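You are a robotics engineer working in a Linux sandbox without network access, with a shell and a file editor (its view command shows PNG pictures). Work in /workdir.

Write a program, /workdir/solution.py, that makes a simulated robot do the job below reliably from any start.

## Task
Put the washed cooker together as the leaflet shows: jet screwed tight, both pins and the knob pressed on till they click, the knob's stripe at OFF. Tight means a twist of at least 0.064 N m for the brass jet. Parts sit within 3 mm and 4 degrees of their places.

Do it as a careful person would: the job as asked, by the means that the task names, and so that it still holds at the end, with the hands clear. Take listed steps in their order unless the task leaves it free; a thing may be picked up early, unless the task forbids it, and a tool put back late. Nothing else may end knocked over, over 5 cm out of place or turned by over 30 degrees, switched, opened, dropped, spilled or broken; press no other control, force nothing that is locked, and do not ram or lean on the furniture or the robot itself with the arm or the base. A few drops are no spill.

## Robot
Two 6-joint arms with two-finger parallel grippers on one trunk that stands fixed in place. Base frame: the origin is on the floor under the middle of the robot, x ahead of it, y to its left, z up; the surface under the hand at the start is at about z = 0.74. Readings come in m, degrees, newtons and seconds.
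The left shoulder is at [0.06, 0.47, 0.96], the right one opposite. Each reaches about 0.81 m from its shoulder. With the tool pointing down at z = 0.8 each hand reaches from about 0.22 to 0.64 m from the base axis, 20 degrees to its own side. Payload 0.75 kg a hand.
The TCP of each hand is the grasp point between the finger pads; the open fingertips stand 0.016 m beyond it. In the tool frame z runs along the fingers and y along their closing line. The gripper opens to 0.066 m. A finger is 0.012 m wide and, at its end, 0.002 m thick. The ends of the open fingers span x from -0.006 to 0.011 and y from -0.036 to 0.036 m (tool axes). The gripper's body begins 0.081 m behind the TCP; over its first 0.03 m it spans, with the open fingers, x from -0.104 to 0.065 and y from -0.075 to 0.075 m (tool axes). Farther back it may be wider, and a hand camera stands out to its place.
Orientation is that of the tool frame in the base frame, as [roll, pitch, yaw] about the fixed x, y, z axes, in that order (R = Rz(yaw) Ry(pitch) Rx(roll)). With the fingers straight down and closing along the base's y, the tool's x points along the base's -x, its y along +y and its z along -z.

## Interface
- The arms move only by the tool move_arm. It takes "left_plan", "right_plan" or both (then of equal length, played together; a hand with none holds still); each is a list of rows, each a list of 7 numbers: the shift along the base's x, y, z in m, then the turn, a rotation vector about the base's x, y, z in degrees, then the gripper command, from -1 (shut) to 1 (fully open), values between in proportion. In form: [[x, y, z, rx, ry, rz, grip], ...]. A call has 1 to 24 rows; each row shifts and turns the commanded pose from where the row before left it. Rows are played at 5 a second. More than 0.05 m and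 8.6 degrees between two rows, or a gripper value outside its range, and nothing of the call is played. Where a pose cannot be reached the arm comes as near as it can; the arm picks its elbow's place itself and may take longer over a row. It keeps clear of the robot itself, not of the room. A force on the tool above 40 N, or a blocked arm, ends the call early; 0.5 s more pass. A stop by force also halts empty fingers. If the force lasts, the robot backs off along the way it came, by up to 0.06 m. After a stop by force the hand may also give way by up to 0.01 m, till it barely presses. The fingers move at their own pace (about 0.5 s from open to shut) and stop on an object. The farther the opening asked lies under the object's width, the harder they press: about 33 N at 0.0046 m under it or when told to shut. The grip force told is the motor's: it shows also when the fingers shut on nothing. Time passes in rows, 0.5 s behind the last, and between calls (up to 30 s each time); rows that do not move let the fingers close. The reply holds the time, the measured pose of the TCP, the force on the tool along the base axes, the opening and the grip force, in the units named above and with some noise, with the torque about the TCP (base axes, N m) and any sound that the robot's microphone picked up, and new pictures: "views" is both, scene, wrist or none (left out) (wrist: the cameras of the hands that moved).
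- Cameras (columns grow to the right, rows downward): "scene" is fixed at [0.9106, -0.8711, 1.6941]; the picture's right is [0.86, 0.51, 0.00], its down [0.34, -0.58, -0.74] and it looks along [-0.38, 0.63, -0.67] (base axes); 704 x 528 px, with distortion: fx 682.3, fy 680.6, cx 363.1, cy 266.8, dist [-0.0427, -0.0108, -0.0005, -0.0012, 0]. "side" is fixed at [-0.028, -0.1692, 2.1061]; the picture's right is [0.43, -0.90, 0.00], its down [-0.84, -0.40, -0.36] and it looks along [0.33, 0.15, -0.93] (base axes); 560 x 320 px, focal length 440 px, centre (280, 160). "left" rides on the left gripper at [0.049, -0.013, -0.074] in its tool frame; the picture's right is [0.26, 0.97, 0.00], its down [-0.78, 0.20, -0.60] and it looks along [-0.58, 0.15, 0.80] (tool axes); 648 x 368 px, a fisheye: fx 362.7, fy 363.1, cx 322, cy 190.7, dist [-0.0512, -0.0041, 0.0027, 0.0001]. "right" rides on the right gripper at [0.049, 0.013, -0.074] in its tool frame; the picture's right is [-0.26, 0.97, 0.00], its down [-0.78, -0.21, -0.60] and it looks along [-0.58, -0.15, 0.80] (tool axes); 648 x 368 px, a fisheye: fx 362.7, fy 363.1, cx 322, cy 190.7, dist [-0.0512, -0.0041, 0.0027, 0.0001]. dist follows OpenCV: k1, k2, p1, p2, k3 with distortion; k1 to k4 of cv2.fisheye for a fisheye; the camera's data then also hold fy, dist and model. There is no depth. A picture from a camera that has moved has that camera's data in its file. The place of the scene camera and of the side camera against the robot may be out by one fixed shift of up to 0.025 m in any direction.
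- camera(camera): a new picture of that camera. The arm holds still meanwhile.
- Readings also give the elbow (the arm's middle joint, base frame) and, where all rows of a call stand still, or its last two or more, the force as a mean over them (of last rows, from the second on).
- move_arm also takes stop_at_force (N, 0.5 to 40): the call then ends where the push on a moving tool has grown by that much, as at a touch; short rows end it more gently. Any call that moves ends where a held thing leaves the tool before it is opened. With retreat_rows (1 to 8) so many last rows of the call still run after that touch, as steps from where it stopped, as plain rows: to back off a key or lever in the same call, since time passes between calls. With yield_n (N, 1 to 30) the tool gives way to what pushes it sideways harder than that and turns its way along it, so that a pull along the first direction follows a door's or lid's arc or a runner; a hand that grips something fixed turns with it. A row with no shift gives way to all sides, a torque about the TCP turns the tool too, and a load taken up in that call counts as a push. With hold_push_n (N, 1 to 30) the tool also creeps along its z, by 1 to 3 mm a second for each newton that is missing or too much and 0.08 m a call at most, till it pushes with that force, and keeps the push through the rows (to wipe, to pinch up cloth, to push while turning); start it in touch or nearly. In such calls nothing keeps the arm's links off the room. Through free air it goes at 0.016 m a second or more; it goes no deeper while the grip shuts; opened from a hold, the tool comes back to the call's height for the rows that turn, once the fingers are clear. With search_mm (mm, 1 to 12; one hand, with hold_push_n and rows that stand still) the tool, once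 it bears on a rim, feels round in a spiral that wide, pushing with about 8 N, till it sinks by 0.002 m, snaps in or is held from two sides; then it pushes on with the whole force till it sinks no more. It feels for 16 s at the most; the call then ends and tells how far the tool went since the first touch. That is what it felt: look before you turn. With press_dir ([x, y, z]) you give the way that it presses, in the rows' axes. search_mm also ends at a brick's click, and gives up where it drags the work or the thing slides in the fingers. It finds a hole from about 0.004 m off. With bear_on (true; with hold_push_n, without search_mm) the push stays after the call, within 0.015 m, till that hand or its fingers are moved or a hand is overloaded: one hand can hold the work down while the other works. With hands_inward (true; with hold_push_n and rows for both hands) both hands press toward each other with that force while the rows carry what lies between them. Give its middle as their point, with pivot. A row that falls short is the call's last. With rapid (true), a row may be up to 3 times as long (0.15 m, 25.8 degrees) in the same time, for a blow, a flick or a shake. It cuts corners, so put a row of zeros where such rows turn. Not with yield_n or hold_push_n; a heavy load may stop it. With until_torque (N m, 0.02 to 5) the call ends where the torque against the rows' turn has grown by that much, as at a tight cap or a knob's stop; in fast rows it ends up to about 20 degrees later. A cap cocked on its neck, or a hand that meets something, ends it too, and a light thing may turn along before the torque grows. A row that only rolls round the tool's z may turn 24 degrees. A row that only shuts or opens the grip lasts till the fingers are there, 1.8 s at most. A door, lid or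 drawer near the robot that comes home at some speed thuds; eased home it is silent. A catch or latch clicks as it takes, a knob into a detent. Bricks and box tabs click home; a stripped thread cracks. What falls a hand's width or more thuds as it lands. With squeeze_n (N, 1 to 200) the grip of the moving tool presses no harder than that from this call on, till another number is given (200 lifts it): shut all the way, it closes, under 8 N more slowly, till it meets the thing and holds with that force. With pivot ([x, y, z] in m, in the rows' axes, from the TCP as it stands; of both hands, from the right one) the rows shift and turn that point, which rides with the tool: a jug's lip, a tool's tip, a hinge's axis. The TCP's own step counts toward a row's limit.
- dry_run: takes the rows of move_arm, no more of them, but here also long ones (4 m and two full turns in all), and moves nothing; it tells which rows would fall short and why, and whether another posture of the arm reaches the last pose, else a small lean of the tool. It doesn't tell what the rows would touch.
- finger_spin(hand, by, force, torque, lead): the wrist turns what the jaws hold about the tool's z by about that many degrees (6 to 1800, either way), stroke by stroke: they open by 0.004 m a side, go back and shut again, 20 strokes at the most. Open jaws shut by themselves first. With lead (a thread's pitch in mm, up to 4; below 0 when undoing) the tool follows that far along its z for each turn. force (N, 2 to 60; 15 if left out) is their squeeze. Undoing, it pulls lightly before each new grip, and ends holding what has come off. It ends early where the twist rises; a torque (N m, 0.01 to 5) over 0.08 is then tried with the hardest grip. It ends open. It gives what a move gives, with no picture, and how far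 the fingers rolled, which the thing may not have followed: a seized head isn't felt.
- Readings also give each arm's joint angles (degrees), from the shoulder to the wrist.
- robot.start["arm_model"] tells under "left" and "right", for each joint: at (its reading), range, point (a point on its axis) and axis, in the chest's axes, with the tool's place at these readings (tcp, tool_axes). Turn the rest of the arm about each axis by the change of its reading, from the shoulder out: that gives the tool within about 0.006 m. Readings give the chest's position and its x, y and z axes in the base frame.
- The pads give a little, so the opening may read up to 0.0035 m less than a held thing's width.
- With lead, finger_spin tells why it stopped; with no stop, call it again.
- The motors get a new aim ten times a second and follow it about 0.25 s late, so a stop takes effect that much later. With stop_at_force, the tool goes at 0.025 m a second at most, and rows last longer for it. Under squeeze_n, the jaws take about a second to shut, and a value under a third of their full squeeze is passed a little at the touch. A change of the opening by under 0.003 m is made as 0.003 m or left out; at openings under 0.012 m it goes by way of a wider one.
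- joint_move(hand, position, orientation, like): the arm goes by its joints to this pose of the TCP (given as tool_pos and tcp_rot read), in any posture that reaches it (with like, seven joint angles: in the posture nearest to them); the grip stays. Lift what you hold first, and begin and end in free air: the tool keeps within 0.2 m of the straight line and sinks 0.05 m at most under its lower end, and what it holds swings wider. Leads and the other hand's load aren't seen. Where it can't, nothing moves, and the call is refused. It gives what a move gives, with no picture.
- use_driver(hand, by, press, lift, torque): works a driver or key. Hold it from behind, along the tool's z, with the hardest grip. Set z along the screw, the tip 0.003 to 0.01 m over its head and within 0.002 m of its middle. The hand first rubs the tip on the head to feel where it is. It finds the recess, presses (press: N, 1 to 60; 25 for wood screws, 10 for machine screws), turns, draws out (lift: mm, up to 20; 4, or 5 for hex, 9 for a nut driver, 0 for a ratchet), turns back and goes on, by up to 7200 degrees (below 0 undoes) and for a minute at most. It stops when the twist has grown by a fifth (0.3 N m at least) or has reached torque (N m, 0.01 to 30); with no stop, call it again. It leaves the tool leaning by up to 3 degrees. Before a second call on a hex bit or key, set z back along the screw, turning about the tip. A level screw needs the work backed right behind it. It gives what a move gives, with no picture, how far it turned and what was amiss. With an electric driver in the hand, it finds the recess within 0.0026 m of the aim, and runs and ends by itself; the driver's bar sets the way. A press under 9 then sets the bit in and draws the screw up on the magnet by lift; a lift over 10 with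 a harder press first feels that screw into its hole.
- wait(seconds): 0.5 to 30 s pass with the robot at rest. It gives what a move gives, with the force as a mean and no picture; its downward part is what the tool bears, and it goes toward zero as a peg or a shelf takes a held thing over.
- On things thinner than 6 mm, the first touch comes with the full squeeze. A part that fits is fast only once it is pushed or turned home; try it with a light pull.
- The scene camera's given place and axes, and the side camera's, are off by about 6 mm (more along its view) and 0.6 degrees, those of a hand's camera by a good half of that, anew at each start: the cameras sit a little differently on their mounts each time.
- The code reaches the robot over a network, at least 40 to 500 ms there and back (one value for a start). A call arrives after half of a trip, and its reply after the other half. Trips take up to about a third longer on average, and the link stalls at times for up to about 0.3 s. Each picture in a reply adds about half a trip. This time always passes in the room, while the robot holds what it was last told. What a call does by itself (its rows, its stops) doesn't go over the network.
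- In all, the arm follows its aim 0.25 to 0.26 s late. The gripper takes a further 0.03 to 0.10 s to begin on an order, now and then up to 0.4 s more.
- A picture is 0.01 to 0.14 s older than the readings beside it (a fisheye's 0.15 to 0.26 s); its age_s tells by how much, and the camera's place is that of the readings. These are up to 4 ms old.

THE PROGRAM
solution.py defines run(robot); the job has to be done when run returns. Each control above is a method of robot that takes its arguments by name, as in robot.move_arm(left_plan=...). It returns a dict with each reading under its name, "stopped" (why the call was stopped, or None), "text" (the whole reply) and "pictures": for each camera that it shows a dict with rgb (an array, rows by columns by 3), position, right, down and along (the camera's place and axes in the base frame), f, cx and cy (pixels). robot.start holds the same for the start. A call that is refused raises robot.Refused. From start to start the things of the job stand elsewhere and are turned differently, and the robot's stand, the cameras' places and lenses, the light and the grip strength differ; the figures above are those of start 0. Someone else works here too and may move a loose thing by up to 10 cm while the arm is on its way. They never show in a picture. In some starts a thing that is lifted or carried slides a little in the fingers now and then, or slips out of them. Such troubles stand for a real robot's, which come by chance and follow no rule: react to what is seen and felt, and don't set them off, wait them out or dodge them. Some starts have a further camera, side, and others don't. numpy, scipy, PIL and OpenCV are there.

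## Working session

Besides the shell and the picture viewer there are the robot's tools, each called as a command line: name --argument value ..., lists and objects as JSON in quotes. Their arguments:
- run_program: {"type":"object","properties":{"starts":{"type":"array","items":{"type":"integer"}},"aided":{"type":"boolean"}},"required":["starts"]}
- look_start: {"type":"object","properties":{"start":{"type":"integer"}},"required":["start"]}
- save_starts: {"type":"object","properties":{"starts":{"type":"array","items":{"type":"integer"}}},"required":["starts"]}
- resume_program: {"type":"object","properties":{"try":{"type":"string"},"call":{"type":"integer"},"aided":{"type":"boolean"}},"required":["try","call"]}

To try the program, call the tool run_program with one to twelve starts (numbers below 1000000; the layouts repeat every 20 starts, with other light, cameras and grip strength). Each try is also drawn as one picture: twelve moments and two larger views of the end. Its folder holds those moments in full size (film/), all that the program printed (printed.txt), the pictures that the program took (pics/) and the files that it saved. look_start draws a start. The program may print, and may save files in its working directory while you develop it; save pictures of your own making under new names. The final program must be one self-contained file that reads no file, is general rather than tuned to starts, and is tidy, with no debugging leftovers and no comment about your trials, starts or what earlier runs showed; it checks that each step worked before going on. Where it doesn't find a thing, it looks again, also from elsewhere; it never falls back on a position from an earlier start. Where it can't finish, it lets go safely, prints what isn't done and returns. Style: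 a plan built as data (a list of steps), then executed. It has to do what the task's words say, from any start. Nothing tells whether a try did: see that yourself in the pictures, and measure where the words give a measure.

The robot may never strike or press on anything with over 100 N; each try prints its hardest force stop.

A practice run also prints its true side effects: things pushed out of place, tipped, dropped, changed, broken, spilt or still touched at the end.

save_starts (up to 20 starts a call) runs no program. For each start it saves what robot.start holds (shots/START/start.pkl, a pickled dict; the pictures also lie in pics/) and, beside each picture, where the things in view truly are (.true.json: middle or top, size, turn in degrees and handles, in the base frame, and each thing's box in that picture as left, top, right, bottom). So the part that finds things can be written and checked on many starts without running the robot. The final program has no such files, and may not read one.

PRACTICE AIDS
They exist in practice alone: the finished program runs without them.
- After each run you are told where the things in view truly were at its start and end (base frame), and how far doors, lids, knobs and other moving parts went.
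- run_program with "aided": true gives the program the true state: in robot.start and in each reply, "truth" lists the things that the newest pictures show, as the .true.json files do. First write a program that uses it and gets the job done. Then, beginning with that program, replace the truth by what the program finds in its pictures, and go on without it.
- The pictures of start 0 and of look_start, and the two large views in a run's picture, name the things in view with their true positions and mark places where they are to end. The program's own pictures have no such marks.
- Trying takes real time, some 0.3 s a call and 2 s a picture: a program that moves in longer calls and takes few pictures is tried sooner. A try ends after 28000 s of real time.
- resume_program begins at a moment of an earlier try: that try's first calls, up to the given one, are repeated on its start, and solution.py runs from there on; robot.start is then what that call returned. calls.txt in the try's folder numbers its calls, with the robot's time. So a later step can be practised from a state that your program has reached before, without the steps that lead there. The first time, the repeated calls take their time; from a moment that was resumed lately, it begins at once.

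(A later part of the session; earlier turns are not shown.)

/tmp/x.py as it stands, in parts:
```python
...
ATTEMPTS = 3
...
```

run_program --starts '[20,21,24,25,26,27,28,29,30,31,32,38]' --aided true

```text
start 20: the program ran to its end; ended at 2209 s after 958 calls; force stops 0; side effects: none; picture: runs/037_start20/film.png
truly, at the start (base frame, m): spare cooker body middle [0.495, 0.035, 0.785], turned -93.0 degrees; mixing tube middle [0.631, -0.381, 0.761], turned -91.0 degrees; burner head middle [0.415, -0.189, 0.755], turned -91.0 degrees; brass burner crown middle [0.414, -0.291, 0.754], turned -91.0 degrees; burner cap middle [0.466, -0.377, 0.751], turned -91.0 degrees; drip ring middle [0.584, -0.241, 0.753], turned -91.0 degrees; spare pan support middle [0.573, 0.329, 0.774], turned -89.0 degrees; knob collar middle [0.4, 0.415, 0.748], turned -89.0 degrees; brass jet middle [0.551, -0.38, 0.754], turned 89.0 degrees; spare cooker knob middle [0.378, 0.347, 0.756], turned -121.0 degrees; spark pin middle [0.402, 0.232, 0.765], turned 91.0 degrees; flame sensor middle [0.401, 0.272, 0.765], turned 91.0 degrees; pin block middle [0.401, 0.252, 0.75], turned -89.0 degrees; pan support tray middle [0.519, 0.329, 0.747], turned -89.0 degrees
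truly, at the end (base frame, m): spare cooker body middle [0.497, 0.034, 0.785], turned -93.0 degrees; mixing tube middle [0.522, 0.033, 0.809], turned -44.0 degrees; burner head middle [0.521, 0.032, 0.818], turned -118.0 degrees; brass burner crown middle [0.521, 0.032, 0.828], turned -15.0 degrees; burner cap middle [0.522, 0.033, 0.84], turned -105.0 degrees; drip ring middle [0.522, 0.032, 0.819], turned -71.0 degrees; spare pan support middle [0.522, 0.031, 0.84], turned -94.0 degrees; knob collar middle [0.387, -0.049, 0.815], turned -106.0 degrees; spare cooker knob middle [0.387, -0.048, 0.832], turned -96.0 degrees; spark pin middle [0.487, 0.072, 0.831], turned 98.0 degrees; flame sensor middle [0.483, -0.002, 0.83], turned 90.0 degrees; pin block middle [0.4, 0.253, 0.75], turned -88.0 degrees; pan support tray middle [0.519, 0.329, 0.747], turned -89.0 degrees; burner tray middle [0.522, -0.276, 0.747], turned -91.0 degrees
brass jet: the brass jet does not get tight
brass jet: the fingers missed the brass jet

start 21: the program ran to its end; ended at 1487 s after 777 calls; force stops 0; side effects: none; picture: runs/037_start21/film.png
truly, at the start (base frame, m): spare cooker body middle [0.49, 0.025, 0.785], turned -90.0 degrees; mixing tube middle [0.656, -0.379, 0.761], turned 32.0 degrees; burner head middle [0.409, -0.191, 0.755], turned -91.0 degrees; brass burner crown middle [0.407, -0.293, 0.754], turned -91.0 degrees; burner cap middle [0.459, -0.379, 0.751], turned -91.0 degrees; drip ring middle [0.578, -0.243, 0.753], turned -91.0 degrees; spare pan support middle [0.531, 0.356, 0.774], turned 14.0 degrees; knob collar middle [0.373, 0.41, 0.748], turned -88.0 degrees; brass jet middle [0.544, -0.382, 0.754], turned 89.0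 degrees; spare cooker knob middle [0.376, 0.336, 0.756], turned -88.0 degrees; spark pin middle [0.38, 0.227, 0.765], turned 92.0 degrees; flame sensor middle [0.379, 0.267, 0.765], turned 92.0 degrees; burner tray middle [0.516, -0.279, 0.747], turned -91.0 degrees; pin block middle [0.38, 0.247, 0.75], turned -88.0 degrees; pan support tray middle [0.494, 0.327, 0.747], turned -88.0 degrees
truly, at the end (base frame, m): spare cooker body middle [0.491, 0.024, 0.785], turned -90.0 degrees; mixing tube middle [0.515, 0.024, 0.809], turned 70.0 degrees; burner head middle [0.515, 0.023, 0.818], turned -113.0 degrees; brass burner crown middle [0.515, 0.022, 0.828], turned -19.0 degrees; burner cap middle [0.515, 0.022, 0.84], turned 17.0 degrees; drip ring middle [0.515, 0.023, 0.819], turned -57.0 degrees; spare pan support middle [0.517, 0.022, 0.84], turned -1.0 degrees; knob collar middle [0.385, -0.064, 0.815], turned -89.0 degrees; brass jet middle [0.516, 0.024, 0.81], turned -161.0 degrees; spare cooker knob middle [0.385, -0.063, 0.832], turned -92.0 degrees; spark pin middle [0.479, 0.061, 0.831], turned 84.0 degrees; flame sensor middle [0.478, -0.012, 0.83], turned 55.0 degrees; pin block middle [0.378, 0.25, 0.75], turned -87.0 degrees; pan support tray middle [0.494, 0.327, 0.747], turned -88.0 degrees; burner tray middle [0.516, -0.278, 0.747], turned -91.0 degrees
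brass jet: the fingers missed the brass jet

start 24: the program ran to its end; ended at 1917 s after 918 calls; force stops 0; side effects: none; picture: runs/037_start24/film.png
truly, at the start (base frame, m): spare cooker body middle [0.48, 0.024, 0.785], turned -88.0 degrees; mixing tube middle [0.626, -0.377, 0.761], turned -90.0 degrees; burner head middle [0.408, -0.188, 0.755], turned -90.0 degrees; brass burner crown middle [0.408, -0.29, 0.754], turned -90.0 degrees; burner cap middle [0.461, -0.375, 0.751], turned -90.0 degrees; drip ring middle [0.578, -0.238, 0.753], turned -90.0 degrees; spare pan support middle [0.565, 0.314, 0.774], turned -90.0 degrees; knob collar middle [0.398, 0.414, 0.748], turned 69.0 degrees; brass jet middle [0.546, -0.377, 0.754], turned 90.0 degrees; spare cooker knob middle [0.393, 0.328, 0.756], turned -90.0 degrees; spark pin middle [0.393, 0.219, 0.765], turned 90.0 degrees; flame sensor middle [0.393, 0.259, 0.765], turned 90.0 degrees; pin block middle [0.393, 0.239, 0.75], turned -90.0 degrees; pan support tray middle [0.511, 0.314, 0.747], turned -90.0 degrees; burner tray middle [0.516, -0.274, 0.747], turned -90.0 degrees
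truly, at the end (base frame, m): spare cooker body middle [0.48, 0.024, 0.785], turned -88.0 degrees; mixing tube middle [0.504, 0.024, 0.809], turned -54.0 degrees; burner head middle [0.504, 0.024, 0.818], turned -117.0 degrees; brass burner crown middle [0.504, 0.023, 0.828], turned -5.0 degrees; burner cap middle [0.503, 0.022, 0.84], turned -97.0 degrees; drip ring middle [0.504, 0.025, 0.819], turned -34.0 degrees; spare pan support middle [0.505, 0.023, 0.84], turned -178.0 degrees; knob collar middle [0.377, -0.067, 0.815], turned 77.0 degrees; spare cooker knob middle [0.377, -0.067, 0.832], turned -89.0 degrees; spark pin middle [0.466, 0.061, 0.831], turned 81.0 degrees; flame sensor middle [0.47, -0.013, 0.831], turned 116.0 degrees; pin block middle [0.394, 0.24, 0.75], turned -91.0 degrees; pan support tray middle [0.513, 0.313, 0.747], turned -90.0 degrees; burner tray middle [0.516, -0.274, 0.747], turned -90.0 degrees
brass jet: the fingers missed the brass jet
burner head: stopped in row 1 (right hand): the held thing left the tool; the commanded pose is now the measured one
burner cap: the burner cap has been moved
knob collar: the knob collar does not go down

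start 25: the program ran to its end; ended at 1870 s after 935 calls; force stops 0; side effects: none; picture: runs/037_start25/film.png
truly, at the start (base frame, m): spare cooker body middle [0.51, -0.02, 0.785], turned -90.0 degrees; mixing tube middle [0.752, -0.431, 0.757], turned 168.0 degrees; burner head middle [0.422, -0.223, 0.755], turned -102.0 degrees; brass burner crown middle [0.401, -0.323, 0.754], turned -102.0 degrees; burner cap middle [0.435, -0.417, 0.751], turned -102.0 degrees; drip ring middle [0.578, -0.308, 0.753], turned -102.0 degrees; spare pan support middle [0.546, 0.314, 0.774], turned 102.0 degrees; knob collar middle [0.384, 0.38, 0.748], turned -90.0 degrees; brass jet middle [0.518, -0.437, 0.754], turned 78.0 degrees; spare cooker knob middle [0.383, 0.306, 0.756], turned -90.0 degrees; spark pin middle [0.383, 0.197, 0.765], turned 90.0 degrees; flame sensor middle [0.383, 0.237, 0.765], turned 90.0 degrees; pin block middle [0.383, 0.217, 0.75], turned -90.0 degrees; pan support tray middle [0.501, 0.291, 0.747], turned -90.0 degrees; burner tray middle [0.51, -0.33, 0.747], turned -102.0 degrees
truly, at the end (base frame, m): spare cooker body middle [0.509, -0.022, 0.785], turned -90.0 degrees; mixing tube middle [0.534, -0.022, 0.809], turned -147.0 degrees; burner head middle [0.534, -0.022, 0.818], turned -121.0 degrees; brass burner crown middle [0.533, -0.023, 0.828], turned -31.0 degrees; burner cap middle [0.534, -0.023, 0.84], turned -103.0 degrees; drip ring middle [0.518, -0.038, 0.822], turned -15.0 degrees; spare pan support middle [0.521, 0.309, 0.774], turned 104.0 degrees; knob collar middle [0.403, -0.108, 0.815], turned -91.0 degrees; brass jet middle [0.534, -0.022, 0.81], turned 86.0 degrees; spare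 cooker knob middle [0.4, -0.024, 0.823], turned -120.0 degrees; spark pin middle [0.497, 0.016, 0.832], turned 90.0 degrees; flame sensor middle [0.497, -0.058, 0.831], turned 38.0 degrees; pin block middle [0.383, 0.216, 0.75], turned -91.0 degrees; pan support tray middle [0.503, 0.291, 0.747], turned -91.0 degrees; burner tray middle [0.51, -0.33, 0.747], turned -102.0 degrees
brass jet: the fingers missed the brass jet
drip ring: stopped in row 5 (right hand): the held thing left the tool; the commanded pose is now the measured one
drip ring: the drip ring is not to be seen
drip ring: the drip ring is not to be seen
knob: the fingers met something beside the knob
knob: the fingers met something beside the knob
knob: the fingers met something beside the knob
pan support: the pan support is not to be seen in the hand
pan support: the pan support is not to be seen in the hand
pan support: the pan support is not to be seen in the hand

start 26: the program ran to its end; ended at 1555 s after 789 calls; force stops 0; side effects: none; picture: runs/037_start26/film.png
truly, at the start (base frame, m): spare cooker body middle [0.468, -0.012, 0.785], turned -89.0 degrees; mixing tube middle [0.579, -0.435, 0.761], turned 63.0 degrees; burner head middle [0.332, -0.256, 0.755], turned -86.0 degrees; brass burner crown middle [0.339, -0.357, 0.754], turned -86.0 degrees; burner cap middle [0.397, -0.439, 0.751], turned -86.0 degrees; drip ring middle [0.505, -0.295, 0.753], turned -86.0 degrees; spare pan support middle [0.503, 0.288, 0.774], turned -88.0 degrees; knob collar middle [0.327, 0.369, 0.748], turned -88.0 degrees; brass jet middle [0.482, -0.436, 0.754], turned 94.0 degrees; spare cooker knob middle [0.366, 0.309, 0.756], turned -172.0 degrees; spark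 pin middle [0.335, 0.186, 0.765], turned 92.0 degrees; flame sensor middle [0.333, 0.226, 0.765], turned 92.0 degrees; pin block middle [0.334, 0.206, 0.75], turned -88.0 degrees; pan support tray middle [0.449, 0.286, 0.747], turned -88.0 degrees; burner tray middle [0.445, -0.335, 0.747], turned -86.0 degrees
truly, at the end (base frame, m): spare cooker body middle [0.467, -0.012, 0.785], turned -89.0 degrees; mixing tube middle [0.492, -0.012, 0.809], turned 112.0 degrees; burner head middle [0.492, -0.012, 0.818], turned -121.0 degrees; brass burner crown middle [0.491, -0.013, 0.828], turned -114.0 degrees; burner cap middle [0.491, -0.014, 0.84], turned 21.0 degrees; drip ring middle [0.492, -0.013, 0.819], turned -57.0 degrees; spare pan support middle [0.492, -0.015, 0.84], turned -180.0 degrees; knob collar middle [0.363, -0.102, 0.815], turned 165.0 degrees; spare cooker knob middle [0.364, -0.102, 0.832], turned -89.0 degrees; spark pin middle [0.454, 0.025, 0.831], turned 92.0 degrees; flame sensor middle [0.455, -0.05, 0.831], turned 48.0 degrees; burner tray middle [0.445, -0.335, 0.747], turned -86.0 degrees; pan support tray middle [0.449, 0.286, 0.747], turned -88.0 degrees; pin block middle [0.334, 0.205, 0.75], turned -88.0 degrees
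brass jet: the fingers missed the brass jet

start 27: the program ran to its end; ended at 1917 s after 889 calls; force stops 0; side effects: none; picture: runs/037_start27/film.png
truly, at the start (base frame, m): spare cooker body middle [0.436, -0.015, 0.785], turned -93.0 degrees; mixing tube middle [0.568, -0.435, 0.761], turned -88.0 degrees; burner head middle [0.343, -0.254, 0.755], turned -88.0 degrees; brass burner crown middle [0.347, -0.356, 0.754], turned -88.0 degrees; burner cap middle [0.403, -0.439, 0.751], turned -88.0 degrees; drip ring middle [0.515, -0.298, 0.753], turned -88.0 degrees; spare pan support middle [0.463, 0.277, 0.774], turned -1.0 degrees; knob collar middle [0.319, 0.372, 0.748], turned -90.0 degrees; brass jet middle [0.488, -0.438, 0.754], turned 92.0 degrees; spare cooker knob middle [0.319, 0.298, 0.756], turned -90.0 degrees; spark pin middle [0.319, 0.189, 0.765], turned 90.0 degrees; flame sensor middle [0.319, 0.229, 0.765], turned 90.0 degrees; burner tray middle [0.454, -0.336, 0.747], turned -88.0 degrees; pin block middle [0.319, 0.209, 0.75], turned -90.0 degrees; pan support tray middle [0.437, 0.284, 0.747], turned -90.0 degrees
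truly, at the end (base frame, m): spare cooker body middle [0.435, -0.015, 0.785], turned -93.0 degrees; mixing tube middle [0.46, -0.017, 0.809], turned -41.0 degrees; burner head middle [0.46, -0.017, 0.818], turned -73.0 degrees; brass burner crown middle [0.46, -0.018, 0.828], turned -28.0 degrees; burner cap middle [0.46, -0.018, 0.84], turned 19.0 degrees; drip ring middle [0.461, -0.017, 0.819], turned -90.0 degrees; spare pan support middle [0.461, -0.018, 0.84], turned -93.0 degrees; knob collar middle [0.326, -0.097, 0.815], turned 160.0 degrees; spare cooker knob middle [0.326, -0.098, 0.832], turned -93.0 degrees; spark pin middle [0.425, 0.022, 0.831], turned 87.0 degrees; flame sensor middle [0.421, -0.052, 0.832], turned 115.0 degrees; burner tray middle [0.454, -0.336, 0.747], turned -88.0 degrees; pan support tray middle [0.437, 0.284, 0.747], turned -90.0 degrees; pin block middle [0.32, 0.209, 0.75], turned -90.0 degrees; blue t-shirt middle [0.513, 0.75, 0.772], its own corners (two of the hem, then the upper outer ends) [[0.434, 0.745, 0.741], [0.506, 0.754, 0.741], [0.562, 0.651, 0.741], [0.458, 0.826, 0.741]], the middle of its top edge [0.597, 0.727, 0.745], 20% lying open
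brass jet: the fingers missed the brass jet

start 28: the program ran to its end; ended at 1448 s after 773 calls; force stops 0; side effects: none; picture: runs/037_start28/film.png
truly, at the start (base frame, m): spare cooker body middle [0.456, -0.025, 0.785], turned -94.0 degrees; mixing tube middle [0.57, -0.433, 0.761], turned -90.0 degrees; burner head middle [0.352, -0.244, 0.755], turned -90.0 degrees; brass burner crown middle [0.352, -0.346, 0.754], turned -90.0 degrees; burner cap middle [0.405, -0.431, 0.751], turned -90.0 degrees; drip ring middle [0.522, -0.294, 0.753], turned -90.0 degrees; spare pan support middle [0.51, 0.286, 0.774], turned -164.0 degrees; knob collar middle [0.328, 0.382, 0.748], turned -84.0 degrees; brass jet middle [0.49, -0.433, 0.754], turned 90.0 degrees; spare cooker knob middle [0.336, 0.309, 0.756], turned -84.0 degrees; spark pin middle [0.348, 0.2, 0.765], turned 96.0 degrees; flame sensor middle [0.344, 0.24, 0.765], turned 96.0 degrees; pin block middle [0.346, 0.22, 0.75], turned -84.0 degrees; pan support tray middle [0.455, 0.307, 0.747], turned -84.0 degrees
truly, at the end (base frame, m): spare cooker body middle [0.456, -0.025, 0.785], turned -94.0 degrees; mixing tube middle [0.481, -0.027, 0.809], turned -61.0 degrees; burner head middle [0.482, -0.026, 0.818], turned -55.0 degrees; brass burner crown middle [0.483, -0.026, 0.828], turned -9.0 degrees; burner cap middle [0.483, -0.026, 0.84], turned 16.0 degrees; drip ring middle [0.482, -0.028, 0.819], turned -72.0 degrees; spare pan support middle [0.483, -0.028, 0.84], turned 176.0 degrees; knob collar middle [0.345, -0.106, 0.815], turned -77.0 degrees; spare cooker knob middle [0.346, -0.106, 0.832], turned -95.0 degrees; spark pin middle [0.447, 0.013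, 0.831], turned 79.0 degrees; flame sensor middle [0.442, -0.061, 0.832], turned 57.0 degrees; burner tray middle [0.46, -0.33, 0.747], turned -90.0 degrees; pan support tray middle [0.455, 0.307, 0.747], turned -84.0 degrees; pin block middle [0.345, 0.222, 0.75], turned -84.0 degrees; blue t-shirt middle [0.513, 0.749, 0.772], its own corners (two of the hem, then the upper outer ends) [[0.434, 0.745, 0.741], [0.506, 0.753, 0.741], [0.562, 0.651, 0.741], [0.458, 0.826, 0.741]], the middle of its top edge [0.597, 0.727, 0.745], 20% lying open
brass jet: stopped in row 3 (right hand): the held thing left the tool; the commanded pose is now the measured one

start 29: the program ran to its end; ended at 1718 s after 920 calls; force stops 0; side effects: none; picture: runs/037_start29/film.png
truly, at the start (base frame, m): spare cooker body middle [0.431, -0.029, 0.785], turned -92.0 degrees; mixing tube middle [0.487, -0.427, 0.761], turned 0.0 degrees; burner head middle [0.302, -0.244, 0.755], turned -90.0 degrees; brass burner crown middle [0.302, -0.346, 0.754], turned -90.0 degrees; burner cap middle [0.355, -0.431, 0.751], turned -90.0 degrees; drip ring middle [0.472, -0.294, 0.753], turned -90.0 degrees; spare pan support middle [0.467, 0.283, 0.774], turned -88.0 degrees; knob collar middle [0.292, 0.364, 0.748], turned -88.0 degrees; brass jet middle [0.44, -0.433, 0.754], turned 90.0 degrees; spare cooker knob middle [0.295, 0.29, 0.756], turned -88.0 degrees; spark pin middle [0.3, 0.181, 0.765], turned 92.0 degrees; flame sensor middle [0.298, 0.221, 0.765], turned 92.0 degrees; pin block middle [0.299, 0.201, 0.75], turned -88.0 degrees; pan support tray middle [0.413, 0.281, 0.747], turned -88.0 degrees; burner tray middle [0.41, -0.33, 0.747],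 turned -90.0 degrees; cooker leaflet middle [0.718, -0.05, 0.873], turned -92.0 degrees
truly, at the end (base frame, m): spare cooker body middle [0.428, -0.037, 0.785], turned -93.0 degrees; mixing tube middle [0.453, -0.039, 0.809], turned 47.0 degrees; burner head middle [0.453, -0.039, 0.818], turned -73.0 degrees; brass burner crown middle [0.453, -0.04, 0.828], turned -120.0 degrees; burner cap middle [0.453, -0.041, 0.84], turned 15.0 degrees; drip ring middle [0.454, -0.039, 0.819], turned -105.0 degrees; spare pan support middle [0.455, -0.04, 0.84], turned 175.0 degrees; knob collar middle [0.318, -0.119, 0.815], turned 150.0 degrees; spare cooker knob middle [0.318, -0.118, 0.832], turned -94.0 degrees; spark pin middle [0.419, 0.001, 0.832], turned 88.0 degrees; flame sensor middle [0.414, -0.073, 0.83], turned 40.0 degrees; burner tray middle [0.41, -0.33, 0.747], turned -90.0 degrees; pan support tray middle [0.413, 0.281, 0.747], turned -88.0 degrees; pin block middle [0.298, 0.2, 0.75], turned -88.0 degrees; blue t-shirt middle [0.463, 0.749, 0.772], its own corners (two of the hem, then the upper outer ends) [[0.384, 0.745, 0.741], [0.456, 0.753, 0.741], [0.512, 0.651, 0.741], [0.408, 0.826, 0.741]], the middle of its top edge [0.547, 0.727, 0.745], 20% lying open
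brass jet: the brass jet sits askew
brass jet: stopped in row 3 (right hand): the held thing left the tool; the commanded pose is now the measured one
brass jet: stopped in row 5 (right hand): the held thing left the tool; the commanded pose is now the measured one
brass jet: the fingers met something beside the brass jet
brass jet: stopped in row 5 (right hand): the held thing left the tool; the commanded pose is now the measured one
brass jet: stopped in row 5 (right hand): the held thing left the tool; the commanded pose is now the measured one
burner head: the burner head has been moved

start 30: the program ran to its end; ended at 1626 s after 830 calls; force stops 0; side effects: none; picture: runs/037_start30/film.png
truly, at the start (base frame, m): spare cooker body middle [0.408, 0.028, 0.785], turned -88.0 degrees; mixing tube middle [0.527, -0.388, 0.761], turned -90.0 degrees; burner head middle [0.31, -0.199, 0.755], turned -90.0 degrees; brass burner crown middle [0.31, -0.301, 0.754], turned -90.0 degrees; burner cap middle [0.362, -0.386, 0.751], turned -90.0 degrees; drip ring middle [0.48, -0.249, 0.753], turned -90.0 degrees; spare pan support middle [0.472, 0.335, 0.774], turned -89.0 degrees; knob collar middle [0.298, 0.421, 0.748], turned -89.0 degrees; brass jet middle [0.447, -0.388, 0.754], turned 90.0 degrees; spare cooker knob middle [0.276, 0.34, 0.756], turned 160.0 degrees; spark pin middle [0.301, 0.238, 0.765], turned 91.0 degrees; flame sensor middle [0.301, 0.278, 0.765], turned 91.0 degrees; pin block middle [0.301, 0.258, 0.75], turned -89.0 degrees; burner tray middle [0.418, -0.285, 0.747], turned -90.0 degrees; pan support tray middle [0.418, 0.335, 0.747], turned -89.0 degrees
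truly, at the end (base frame, m): spare cooker body middle [0.408, 0.028, 0.785], turned -88.0 degrees; mixing tube middle [0.433, 0.029, 0.809], turned -53.0 degrees; burner head middle [0.432, 0.028, 0.818], turned -50.0 degrees; brass burner crown middle [0.433, 0.028, 0.828], turned -27.0 degrees; burner cap middle [0.433, 0.028, 0.84], turned 21.0 degrees; drip ring middle [0.433, 0.029, 0.819], turned -37.0 degrees; spare pan support middle [0.434, 0.028, 0.84], turned -178.0 degrees; knob collar middle [0.306, -0.063, 0.815], turned -53.0 degrees; spare cooker knob middle [0.276, 0.34, 0.756], turned 160.0 degrees; spark pin middle [0.394, 0.065, 0.831], turned 93.0 degrees; flame sensor middle [0.397, -0.009, 0.83], turned 76.0 degrees; pan support tray middle [0.418, 0.335, 0.747], turned -89.0 degrees; pin block middle [0.3, 0.26, 0.75], turned -89.0 degrees; burner tray middle [0.418, -0.285, 0.747], turned -90.0 degrees
brass jet: the fingers missed the brass jet
knob: the knob is not to be seen
knob: the knob is not to be seen
knob: the knob is not to be seen

start 31: the program ran to its end; ended at 2327 s after 1034 calls; force stops 0; side effects: none; picture: runs/037_start31/film.png
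truly, at the start (base frame, m): spare cooker body middle [0.436, 0.029, 0.785], turned -94.0 degrees; mixing tube middle [0.574, -0.389, 0.761], turned -88.0 degrees; burner head middle [0.35, -0.207, 0.755], turned -88.0 degrees; brass burner crown middle [0.353, -0.309, 0.754], turned -88.0 degrees; burner cap middle [0.409, -0.392, 0.751], turned -88.0 degrees; drip ring middle [0.522, -0.252, 0.753], turned -88.0 degrees; spare pan support middle [0.504, 0.342, 0.774], turned -90.0 degrees; knob collar middle [0.332, 0.429, 0.748], turned -90.0 degrees; brass jet middle [0.494, -0.392, 0.754], turned 92.0 degrees; spare cooker knob middle [0.32, 0.347, 0.756], turned 163.0 degrees; spark pin middle [0.333, 0.246, 0.765], turned 90.0 degrees; flame sensor middle [0.332, 0.286, 0.765], turned 90.0 degrees; pan support tray middle [0.45, 0.342, 0.747], turned -90.0 degrees; pin block middle [0.332, 0.266, 0.75], turned -90.0 degrees; burner tray middle [0.461, -0.29, 0.747], turned -88.0 degrees; cooker leaflet middle [0.745, 0.091, 0.873], turned -89.0 degrees
truly, at the end (base frame, m): spare cooker body middle [0.438, 0.029, 0.785], turned -94.0 degrees; mixing tube middle [0.463, 0.027, 0.809], turned -45.0 degrees; burner head middle [0.462, 0.026, 0.818], turned -31.0 degrees; brass burner crown middle [0.462, 0.026, 0.828], turned -93.0 degrees; burner cap middle [0.461, 0.026, 0.84], turned 28.0 degrees; drip ring middle [0.463, 0.027, 0.819], turned -31.0 degrees; spare pan support middle [0.463, 0.026, 0.84], turned -95.0 degrees; knob collar middle [0.327, -0.052, 0.815], turned -70.0 degrees; brass jet middle [0.463, 0.027, 0.81], turned 80.0 degrees; spare cooker knob middle [0.327, -0.052, 0.832], turned -93.0 degrees; spark pin middle [0.429,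 0.066, 0.831], turned 79.0 degrees; flame sensor middle [0.423, -0.008, 0.831], turned 85.0 degrees; pin block middle [0.332, 0.269, 0.75], turned -92.0 degrees; pan support tray middle [0.45, 0.342, 0.747], turned -90.0 degrees; burner tray middle [0.461, -0.29, 0.747], turned -88.0 degrees
brass jet: the brass jet does not get tight
brass jet: the brass jet does not get tight
brass jet: the brass jet does not get tight
spark pin: the spark pin sits askew

start 32: the program ran to its end; ended at 1978 s after 923 calls; force stops 0; side effects: none; picture: runs/037_start32/film.png
truly, at the start (base frame, m): spare cooker body middle [0.465, 0.07, 0.785], turned -89.0 degrees; mixing tube middle [0.558, -0.338, 0.761], turned 4.0 degrees; burner head middle [0.344, -0.16, 0.755], turned -87.0 degrees; brass burner crown middle [0.349, -0.262, 0.754], turned -87.0 degrees; burner cap middle [0.407, -0.344, 0.751], turned -87.0 degrees; drip ring middle [0.516, -0.201, 0.753], turned -87.0 degrees; spare pan support middle [0.512, 0.341, 0.774], turned -170.0 degrees; knob collar middle [0.336, 0.465, 0.748], turned 33.0 degrees; brass jet middle [0.492, -0.342, 0.754], turned 93.0 degrees; spare cooker knob middle [0.345, 0.389, 0.756], turned -93.0 degrees; spark pin middle [0.339, 0.28, 0.765], turned 87.0 degrees; flame sensor middle [0.341, 0.32, 0.765], turned 87.0 degrees; pan support tray middle [0.462, 0.368, 0.747], turned -93.0 degrees; pin block middle [0.34, 0.3, 0.75], turned -93.0 degrees; burner tray middle [0.456, -0.24, 0.747], turned -87.0 degrees; cooker leaflet middle [0.758, 0.103, 0.873], turned -88.0 degrees
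truly, at the end (base frame, m): spare cooker body middle [0.375, 0.047, 0.785], turned -90.0 degrees; mixing tube middle [0.4, 0.047, 0.809], turned 56.0 degrees; burner head middle [0.401, 0.047, 0.818], turned -90.0 degrees; brass burner crown middle [0.401, 0.048, 0.828], turned -40.0 degrees; burner cap middle [0.401, 0.048, 0.84], turned -85.0 degrees; drip ring middle [0.4, 0.048, 0.819], turned -56.0 degrees; spare pan support middle [0.402, 0.047, 0.84], turned 90.0 degrees; knob collar middle [0.27, -0.041, 0.815], turned 3.0 degrees; spare cooker knob middle [0.27, -0.04, 0.832], turned -90.0 degrees; spark pin middle [0.363, 0.084, 0.831], turned 76.0 degrees; flame sensor middle [0.363, 0.01, 0.832], turned 47.0 degrees; pin block middle [0.34, 0.301, 0.75], turned -91.0 degrees; pan support tray middle [0.462, 0.368, 0.747], turned -93.0 degrees; burner tray middle [0.456, -0.24, 0.747], turned -87.0 degrees
brass jet: the fingers missed the brass jet
brass jet: the fingers met something beside the brass jet
brass jet: the brass jet does not get tight
flame sensor: the flame sensor sits askew

start 38: the program ran to its end; ended at 2379 s after 1020 calls; force stops 0; side effects: none; picture: runs/037_start38/film.png
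truly, at the start (base frame, m): spare cooker body middle [0.477, 0.028, 0.785], turned -3.0 degrees; mixing tube middle [0.57, -0.383, 0.761], turned -90.0 degrees; burner head middle [0.352, -0.194, 0.755], turned -90.0 degrees; brass burner crown middle [0.352, -0.296, 0.754], turned -90.0 degrees; burner cap middle [0.405, -0.381, 0.751], turned -90.0 degrees; drip ring middle [0.522, -0.244, 0.753], turned -90.0 degrees; spare pan support middle [0.5, 0.356, 0.774], turned -85.0 degrees; knob collar middle [0.327, 0.435, 0.748], turned -68.0 degrees; brass jet middle [0.49, -0.383, 0.754], turned 90.0 degrees; spare cooker knob middle [0.359, 0.338, 0.756], turned -4.0 degrees; spark pin middle [0.337, 0.246, 0.765], turned 95.0 degrees; flame sensor middle [0.334, 0.285, 0.765], turned 95.0 degrees; pin block middle [0.336, 0.266, 0.75], turned -85.0 degrees; pan support tray middle [0.446, 0.351, 0.747], turned -85.0 degrees; burner tray middle [0.46, -0.28, 0.747], turned -90.0 degrees; cooker leaflet middle [0.751, -0.025, 0.873], turned -94.0 degrees
truly, at the end (base frame, m): spare cooker body middle [0.478, 0.028, 0.785], turned -3.0 degrees; mixing tube middle [0.48, 0.054, 0.809], turned -32.0 degrees; burner head middle [0.48, 0.054, 0.818], turned -115.0 degrees; brass burner crown middle [0.481, 0.053, 0.828], turned -50.0 degrees; burner cap middle [0.48, 0.052, 0.84], turned -102.0 degrees; drip ring middle [0.475, 0.055, 0.823], turned -12.0 degrees; spare pan support middle [0.475, 0.056, 0.84], turned -93.0 degrees; knob collar middle [0.56, -0.082, 0.815], turned -41.0 degrees; spare cooker knob middle [0.367, -0.025, 0.823], turned -34.0 degrees; spark pin middle [0.44, 0.018, 0.832], turned 88.0 degrees; pin block middle [0.335, 0.268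, 0.75], turned -84.0 degrees; pan support tray middle [0.446, 0.351, 0.747], turned -85.0 degrees; burner tray middle [0.46, -0.28, 0.747], turned -90.0 degrees
brass jet: the fingers missed the brass jet
brass jet: the fingers missed the brass jet
drip ring: the drip ring sits askew
drip ring: the drip ring has been moved
drip ring: the drip ring is not to be seen
knob: stopped in row 16 (left hand): the held thing left the tool; the commanded pose is now the measured one
knob: the knob is out of reach
knob: the knob is out of reach
pan support: the pan support does not go down
```

```bash
cd /workdir
for d in runs/037_start*; do echo "== $d"; grep "RECOVER\|FAILED\|CRASH\|HEARD [^s]" $d/log.txt | cut -c1-250; done
```

```text
== runs/037_start20
[253]   RECOVER  the brass jet does not get tight 
[280]   RECOVER  the fingers missed the brass jet 
== runs/037_start21
[195]   RECOVER  the fingers missed the brass jet 
== runs/037_start24
[190]   RECOVER  the fingers missed the brass jet 
[475]   RECOVER  stopped in row 1 (right hand): the held thing left the tool; the commanded pose is now the {'name': 'burner head', 'centre': [0.505, 0.024, 0.818], 'size': [0.084, 0.084, 0.023], 'yaw': -119.0, 'tilt': 0, 'foot_top_z': [0.807, 0.83]}
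[581]   RECOVER  the burner cap has been moved 
[774]   RECOVER  the knob collar does not go down 
== runs/037_start25
[211]   RECOVER  the fingers missed the brass jet 
[666]   RECOVER  stopped in row 5 (right hand): the held thing left the tool; the commanded pose is now the {'name': 'drip ring', 'centre': [0.514, -0.021, 0.822], 'size': [0.174, 0.174, 0.018], 'yaw': -25.0, 'tilt': 2, 'foot_top_z': [0.809, 0.836]}
[717]   RECOVER  the drip ring is not to be seen 
[756]   RECOVER  the drip ring is not to be seen 
[759] FAILED ring the drip ring could not be fitted
[849]   RECOVER  the fingers met something beside the knob 
[865]   RECOVER  the fingers met something beside the knob 
[881]   RECOVER  the fingers met something beside the knob 
[884] FAILED knob the knob could not be fitted
[911]   RECOVER  the pan support is not to be seen in the hand 
[916]   RECOVER  the pan support is not to be seen in the hand 
[921]   RECOVER  the pan support is not to be seen in the hand 
[923] FAILED supp the pan support could not be fitted
== runs/037_start26
[195]   RECOVER  the fingers missed the brass jet 
== runs/037_start27
[209]   RECOVER  the fingers missed the brass jet 
== runs/037_start28
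[189]   RECOVER  stopped in row 3 (right hand): the held thing left the tool; the commanded pose is now the None
== runs/037_start29
[127]   RECOVER  the brass jet sits askew 
[154]   RECOVER  stopped in row 3 (right hand): the held thing left the tool; the commanded pose is now the {'name': 'brass jet', 'centre': [0.457, -0.033, 0.813], 'size': [0.015, 0.015, 0.02], 'yaw': 112.0, 'tilt': 0, 'foot_top_z': [0.803, 0.823]}
[194]   RECOVER  stopped in row 5 (right hand): the held thing left the tool; the commanded pose is now the {'name': 'brass jet', 'centre': [0.457, -0.034, 0.813], 'size': [0.015, 0.015, 0.02], 'yaw': 141.0, 'tilt': 0, 'foot_top_z': [0.803, 0.823]}
[197] FAILED jet the brass jet could not be fitted
[209]   RECOVER  the fingers met something beside the brass jet 
[281]   RECOVER  stopped in row 5 (right hand): the held thing left the tool; the commanded pose is now the None
[298]   RECOVER  stopped in row 5 (right hand): the held thing left the tool; the commanded pose is now the None
[301] FAILED jetT the brass jet could not be fitted
[554]   RECOVER  the burner head has been moved 
== runs/037_start30
[194]   RECOVER  the fingers missed the brass jet 
[708]   RECOVER  the knob is not to be seen 
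[747]   RECOVER  the knob is not to be seen 
[786]   RECOVER  the knob is not to be seen 
[789] FAILED knob the knob could not be fitted
== runs/037_start31
[242]   RECOVER  the brass jet does not get tight 
[363]   RECOVER  the brass jet does not get tight 
[484]   RECOVER  the brass jet does not get tight 
[487] FAILED jetT the brass jet could not be fitted
[685]   RECOVER  the spark pin sits askew 
== runs/037_start32
[244]   RECOVER  the fingers missed the brass jet 
[260]   RECOVER  the fingers met something beside the brass jet 
[381]   RECOVER  the brass jet does not get tight 
[384] FAILED jetT the brass jet could not be fitted
[562]   RECOVER  the flame sensor sits askew 
== runs/037_start38
[230]   RECOVER  the fingers missed the brass jet 
[256]   RECOVER  the fingers missed the brass jet 
[569]    HEARD pop
[674]   RECOVER  the drip ring sits askew 
[684]   RECOVER  the drip ring has been moved 
[735]   RECOVER  the drip ring is not to be seen 
[738] FAILED ring the drip ring could not be fitted
[872]   RECOVER  stopped in row 16 (left hand): the held thing left the tool; the commanded pose is now the {'name': 'spare cooker knob', 'centre': [0.367, -0.025, 0.823], 'size': [0.038, 0.038, 0.025], 'yaw': -34.0, 'tilt': 0, 'foot_top_z': [0.81, 0
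[887]   RECOVER  the knob is out of reach 
[893]   RECOVER  the knob is out of reach 
[896] FAILED knob the knob could not be fitted
[992]   RECOVER  the pan support does not go down 
```

```bash
cd /workdir; for s in 21 26 31; do echo == $s; sed -n '/STEP jetT/,/STEP tube/p' runs/037_start$s/log.txt | grep -v "STOP\|settle" | sed 's/T-seat//; s/Ttilt.*//' | cut -c1-130 | awk 'NR<4 || NR>14' | head -34; done
```

```text
== 21
[126] STEP jetT 346s
[129]   see_cooker True [ 0.1 -0.3  0.   0.   0.  -0.2] 254/0.60
[136]   sink [ 0.6 -1.2  0.   0.2  0.1 -0.2] F [-6.9, -8.1, 2.4] 254/0.60
[172]   stroke 20 False [13.5 13.5] T [1 7] turned -55.0  [0.3 0.  1. ] yaw -125 
[175]   stroke 36 False [14.1 13.8] T [-9  4] turned -65.0  [0.3 0.  1. ] yaw 170 
[178]   stroke 28 False [14.1 13.8] T [ 1 12] turned -59.0  [0.3 0.  1. ] yaw 111 
[181]   stroke 20 False [13.5 13.5] T [-3  8] turned -55.0  [0.3 0.  0. ] yaw 56 
[184]   stroke 36 False [14.1 13.8] T [6 8] turned -65.0  [0.3 0.  0. ] yaw -9 
[187]   stroke 28 False [13.8 13.8] T [-3 14] turned -51.0  [0.3 0.  0. ] yaw -60 
[190]   stroke 20 False [13.8 13.8] T [ 0 13] turned -11.0  [0.3 0.  0. ] yaw -71 
[193]   stroke 36 True [13.8 13.8] T [ -4 -11] turned 0.0  [0.3 0.  0. ] yaw -71 
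[195]   RECOVER  the fingers missed the brass jet 
[201]   see_cooker True [0.9 0.2 0.  0.  0.  0.3] 133/0.69
[212]   sink [-0.6 -0.3  0.2  0.2 -0.3  0.1] F [0.3, 0.4, 3.4] 133/0.69
[215]   stroke 36 False [14.1 14.1] T [ 7 12] turned 0.0  [ 0.3 -1.   0. ] yaw -71 
[218]   stroke 28 True [13.8 13.8] T [-8 -9] turned 0.0  [ 0.3 -1.   0. ] yaw -71 
[221]   stroke 20 True [13.8 13.8] T [ -9 -14] turned 0.0  [ 0.3 -1.   0. ] yaw -71 
[224]   stroke 36 True [14.1 13.8] T [-13 -11] turned 0.0  [ 0.3 -1.   0. ] yaw -71 
[227]   left  [ 0.3 -1.   0. ] yaw -71 
[233]   inspect [0.  0.1 0.4] [ 0.7 -0.3  2.9] 170/0.83 cooker 293/0.72 321/0. |  [0.3 0.  0. ] yaw -71 
[233] STEP tube 666s
== 26
[126] STEP jetT 388s
[129]   see_cooker True [ 0.2 -0.1  0.   0.   0.  -0. ] 256/0.60
[142]   sink [ 0.9  1.3  1.7  0.2 -0.1 -0.1] F [0.6, 1.5, 3.0] 256/0.60
[178]   stroke 20 False [13.5 13.5] T [-4  7] turned -56.0  [ 0.3 -0.4  1. ] yaw -160 
[181]   stroke 36 False [13.5 13.5] T [-6 11] turned -74.0  [ 0.3 -0.4  1. ] yaw 126 
[184]   stroke 28 False [13.5 13.5] T [-11  14] turned -64.0  [ 0.3 -0.4  0. ] yaw 62 
[187]   stroke 20 False [13.5 13.5] T [ 4 10] turned -57.0  [ 0.3 -0.4  0. ] yaw 5 
[190]   stroke 36 False [13.5 13.5] T [ 1 16] turned -70.0  [ 0.3 -0.4  0. ] yaw -65 
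[193]   stroke 28 True [13.5 13.5] T [  0 -16] turned -7.0  [ 0.3 -0.4  0. ] yaw -72 
[195]   RECOVER  the fingers missed the brass jet 
[201]   see_cooker True [ 0.4 -0.   0.   0.   0.  -0. ] 203/0.65
[211]   sink [-0.8 -1.7 -1.8 -0.1  0.1  0.1] F [-6.3, -6.5, 1.1] 203/0.65
[214]   stroke 36 True [13.9 13.5] T [ -9 -19] turned -1.0  [ 0.3 -0.4  0. ] yaw -73 
[217]   stroke 28 True [13.9 13.5] T [ -4 -18] turned 0.0  [ 0.3 -0.4  0. ] yaw -73 
[220]   stroke 20 True [13.5 13.9] T [-11 -19] turned 0.0  [ 0.3 -0.4  0. ] yaw -73 
[223]   left  [ 0.3 -0.4  0. ] yaw -73 
[229]   inspect [-0.  -0.1  0. ] [-0.5  0.2  1.9] 140/0.69 cooker 315/0.80 254/0. |  [ 0.3 -0.4  0. ] yaw -73 
[229] STEP tube 617s
== 31
[124] STEP jetT 395s
[127]   see_cooker True [0.1 0.4 0.  0.  0.  0. ] 255/0.58
[134]   sink [ 0.5 -0.2 -0.1  0.2 -0.1 -0. ] F [1.3, 1.8, 2.3] 255/0.58
[170]   stroke 20 False [13.9 13.9] T [-1  8] turned -52.0  [ 0.4 -0.3  1. ] yaw 120 
[173]   stroke 36 False [14.1 14.1] T [-2  9] turned -75.0  [ 0.4 -0.3  1. ] yaw 45 
[176]   stroke 28 False [13.9 13.9] T [ 0 11] turned -67.0  [ 0.4 -0.3  1. ] yaw -22 
[179]   stroke 20 False [13.9 13.9] T [-4 10] turned -62.0  [ 0.4 -0.3  0. ] yaw -84 
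[182]   stroke 36 False [13.7 13.7] T [3 5] turned -70.0  [ 0.4 -0.3  0. ] yaw -154 
[185]   stroke 28 False [13.9 13.9] T [-5 10] turned -32.0  [ 0.4 -0.3  0. ] yaw 174 
[188]   stroke 20 False [13.9 14.1] T [-3 11] turned 0.0  [ 0.4 -0.3  0. ] yaw 174 
[191]   stroke 36 False [14.1 13.9] T [ 4 12] turned 0.0  [ 0.4 -0.3  0. ] yaw 174 
[194]   stroke 28 False [13.9 14.1] T [-7 10] turned 0.0  [ 0.4 -0.3  0. ] yaw 174 
[197]   stroke 20 False [13.7 14.1] T [-9 12] turned 0.0  [ 0.4 -0.3  0. ] yaw 174 
[200]   stroke 36 False [13.9 13.9] T [ 2 12] turned 0.0  [ 0.4 -0.3  0. ] yaw 174 
[203]   stroke 28 False [13.9 14.1] T [ 1 10] turned 0.0  [ 0.4 -0.3  0. ] yaw 174 
[206]   stroke 20 False [13.9 13.9] T [ 0 11] turned 0.0  [ 0.4 -0.3  0. ] yaw 174 
[209]   stroke 36 False [13.9 13.9] T [-1 13] turned 0.0  [ 0.4 -0.3  0. ] yaw 174 
[212]   stroke 28 False [13.9 14.1] T [-1 13] turned 0.0  [ 0.4 -0.3  0. ] yaw 174 
[215]   stroke 20 False [13.9 14.1] T [-3  9] turned 0.0  [ 0.4 -0.3  0. ] yaw 174 
[218]   stroke 36 False [14.1 13.9] T [-1  4] turned 0.0  [ 0.4 -0.3  0. ] yaw 174 
[221]   stroke 28 False [14.1 14.1] T [ 1 11] turned 0.0  [ 0.4 -0.3  0. ] yaw 174 
[224]   stroke 20 False [13.7 14.1] T [-7 10] turned 0.0  [ 0.4 -0.3  0. ] yaw 174 
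[227]   stroke 36 False [14.1 14.1] T [0 6] turned 0.0  [ 0.4 -0.3  0. ] yaw 174 
[230]   stroke 28 False [13.9 13.9] T [ 3 14] turned 0.0  [ 0.4 -0.3  0. ] yaw 174 
[233]   stroke 20 False [13.9 14.1] T [ 3 13] turned 0.0  [ 0.4 -0.3  0. ] yaw 174 
[236]   stroke 36 False [13.9 14.1] T [ 4 12] turned 0.0  [ 0.4 -0.3  0. ] yaw 174 
[239]   stroke 28 False [14.1 14.1] T [ 0 16] turned 0.0  [ 0.4 -0.3  0. ] yaw 174 
[242]   stroke 20 False [13.9 14.1] T [-8 14] turned 0.0  [ 0.4 -0.3  0. ] yaw 174 
[242]   RECOVER  the brass jet does not get tight 
[248]   see_cooker True [ 0.2 -0.1  0.   0.   0.  -0. ] 296/0.67
[255]   sink [ 0.2  0.5  1.5  0.4 -0.3 -0.1] F [1.5, 2.1, 2.7] 296/0.67
[258]   stroke 36 False [14.1 14.1] T [ 3 11] turned 0.0  [ 0.4 -0.3  0. ] yaw 174 
[261]   stroke 28 False [13.9 13.9] T [-8 11] turned 0.0  [ 0.4 -0.3  0. ] yaw 174 
[264]   stroke 20 False [13.7 14.1] T [-4 13] turned 0.0  [ 0.4 -0.3  0. ] yaw 174 
```

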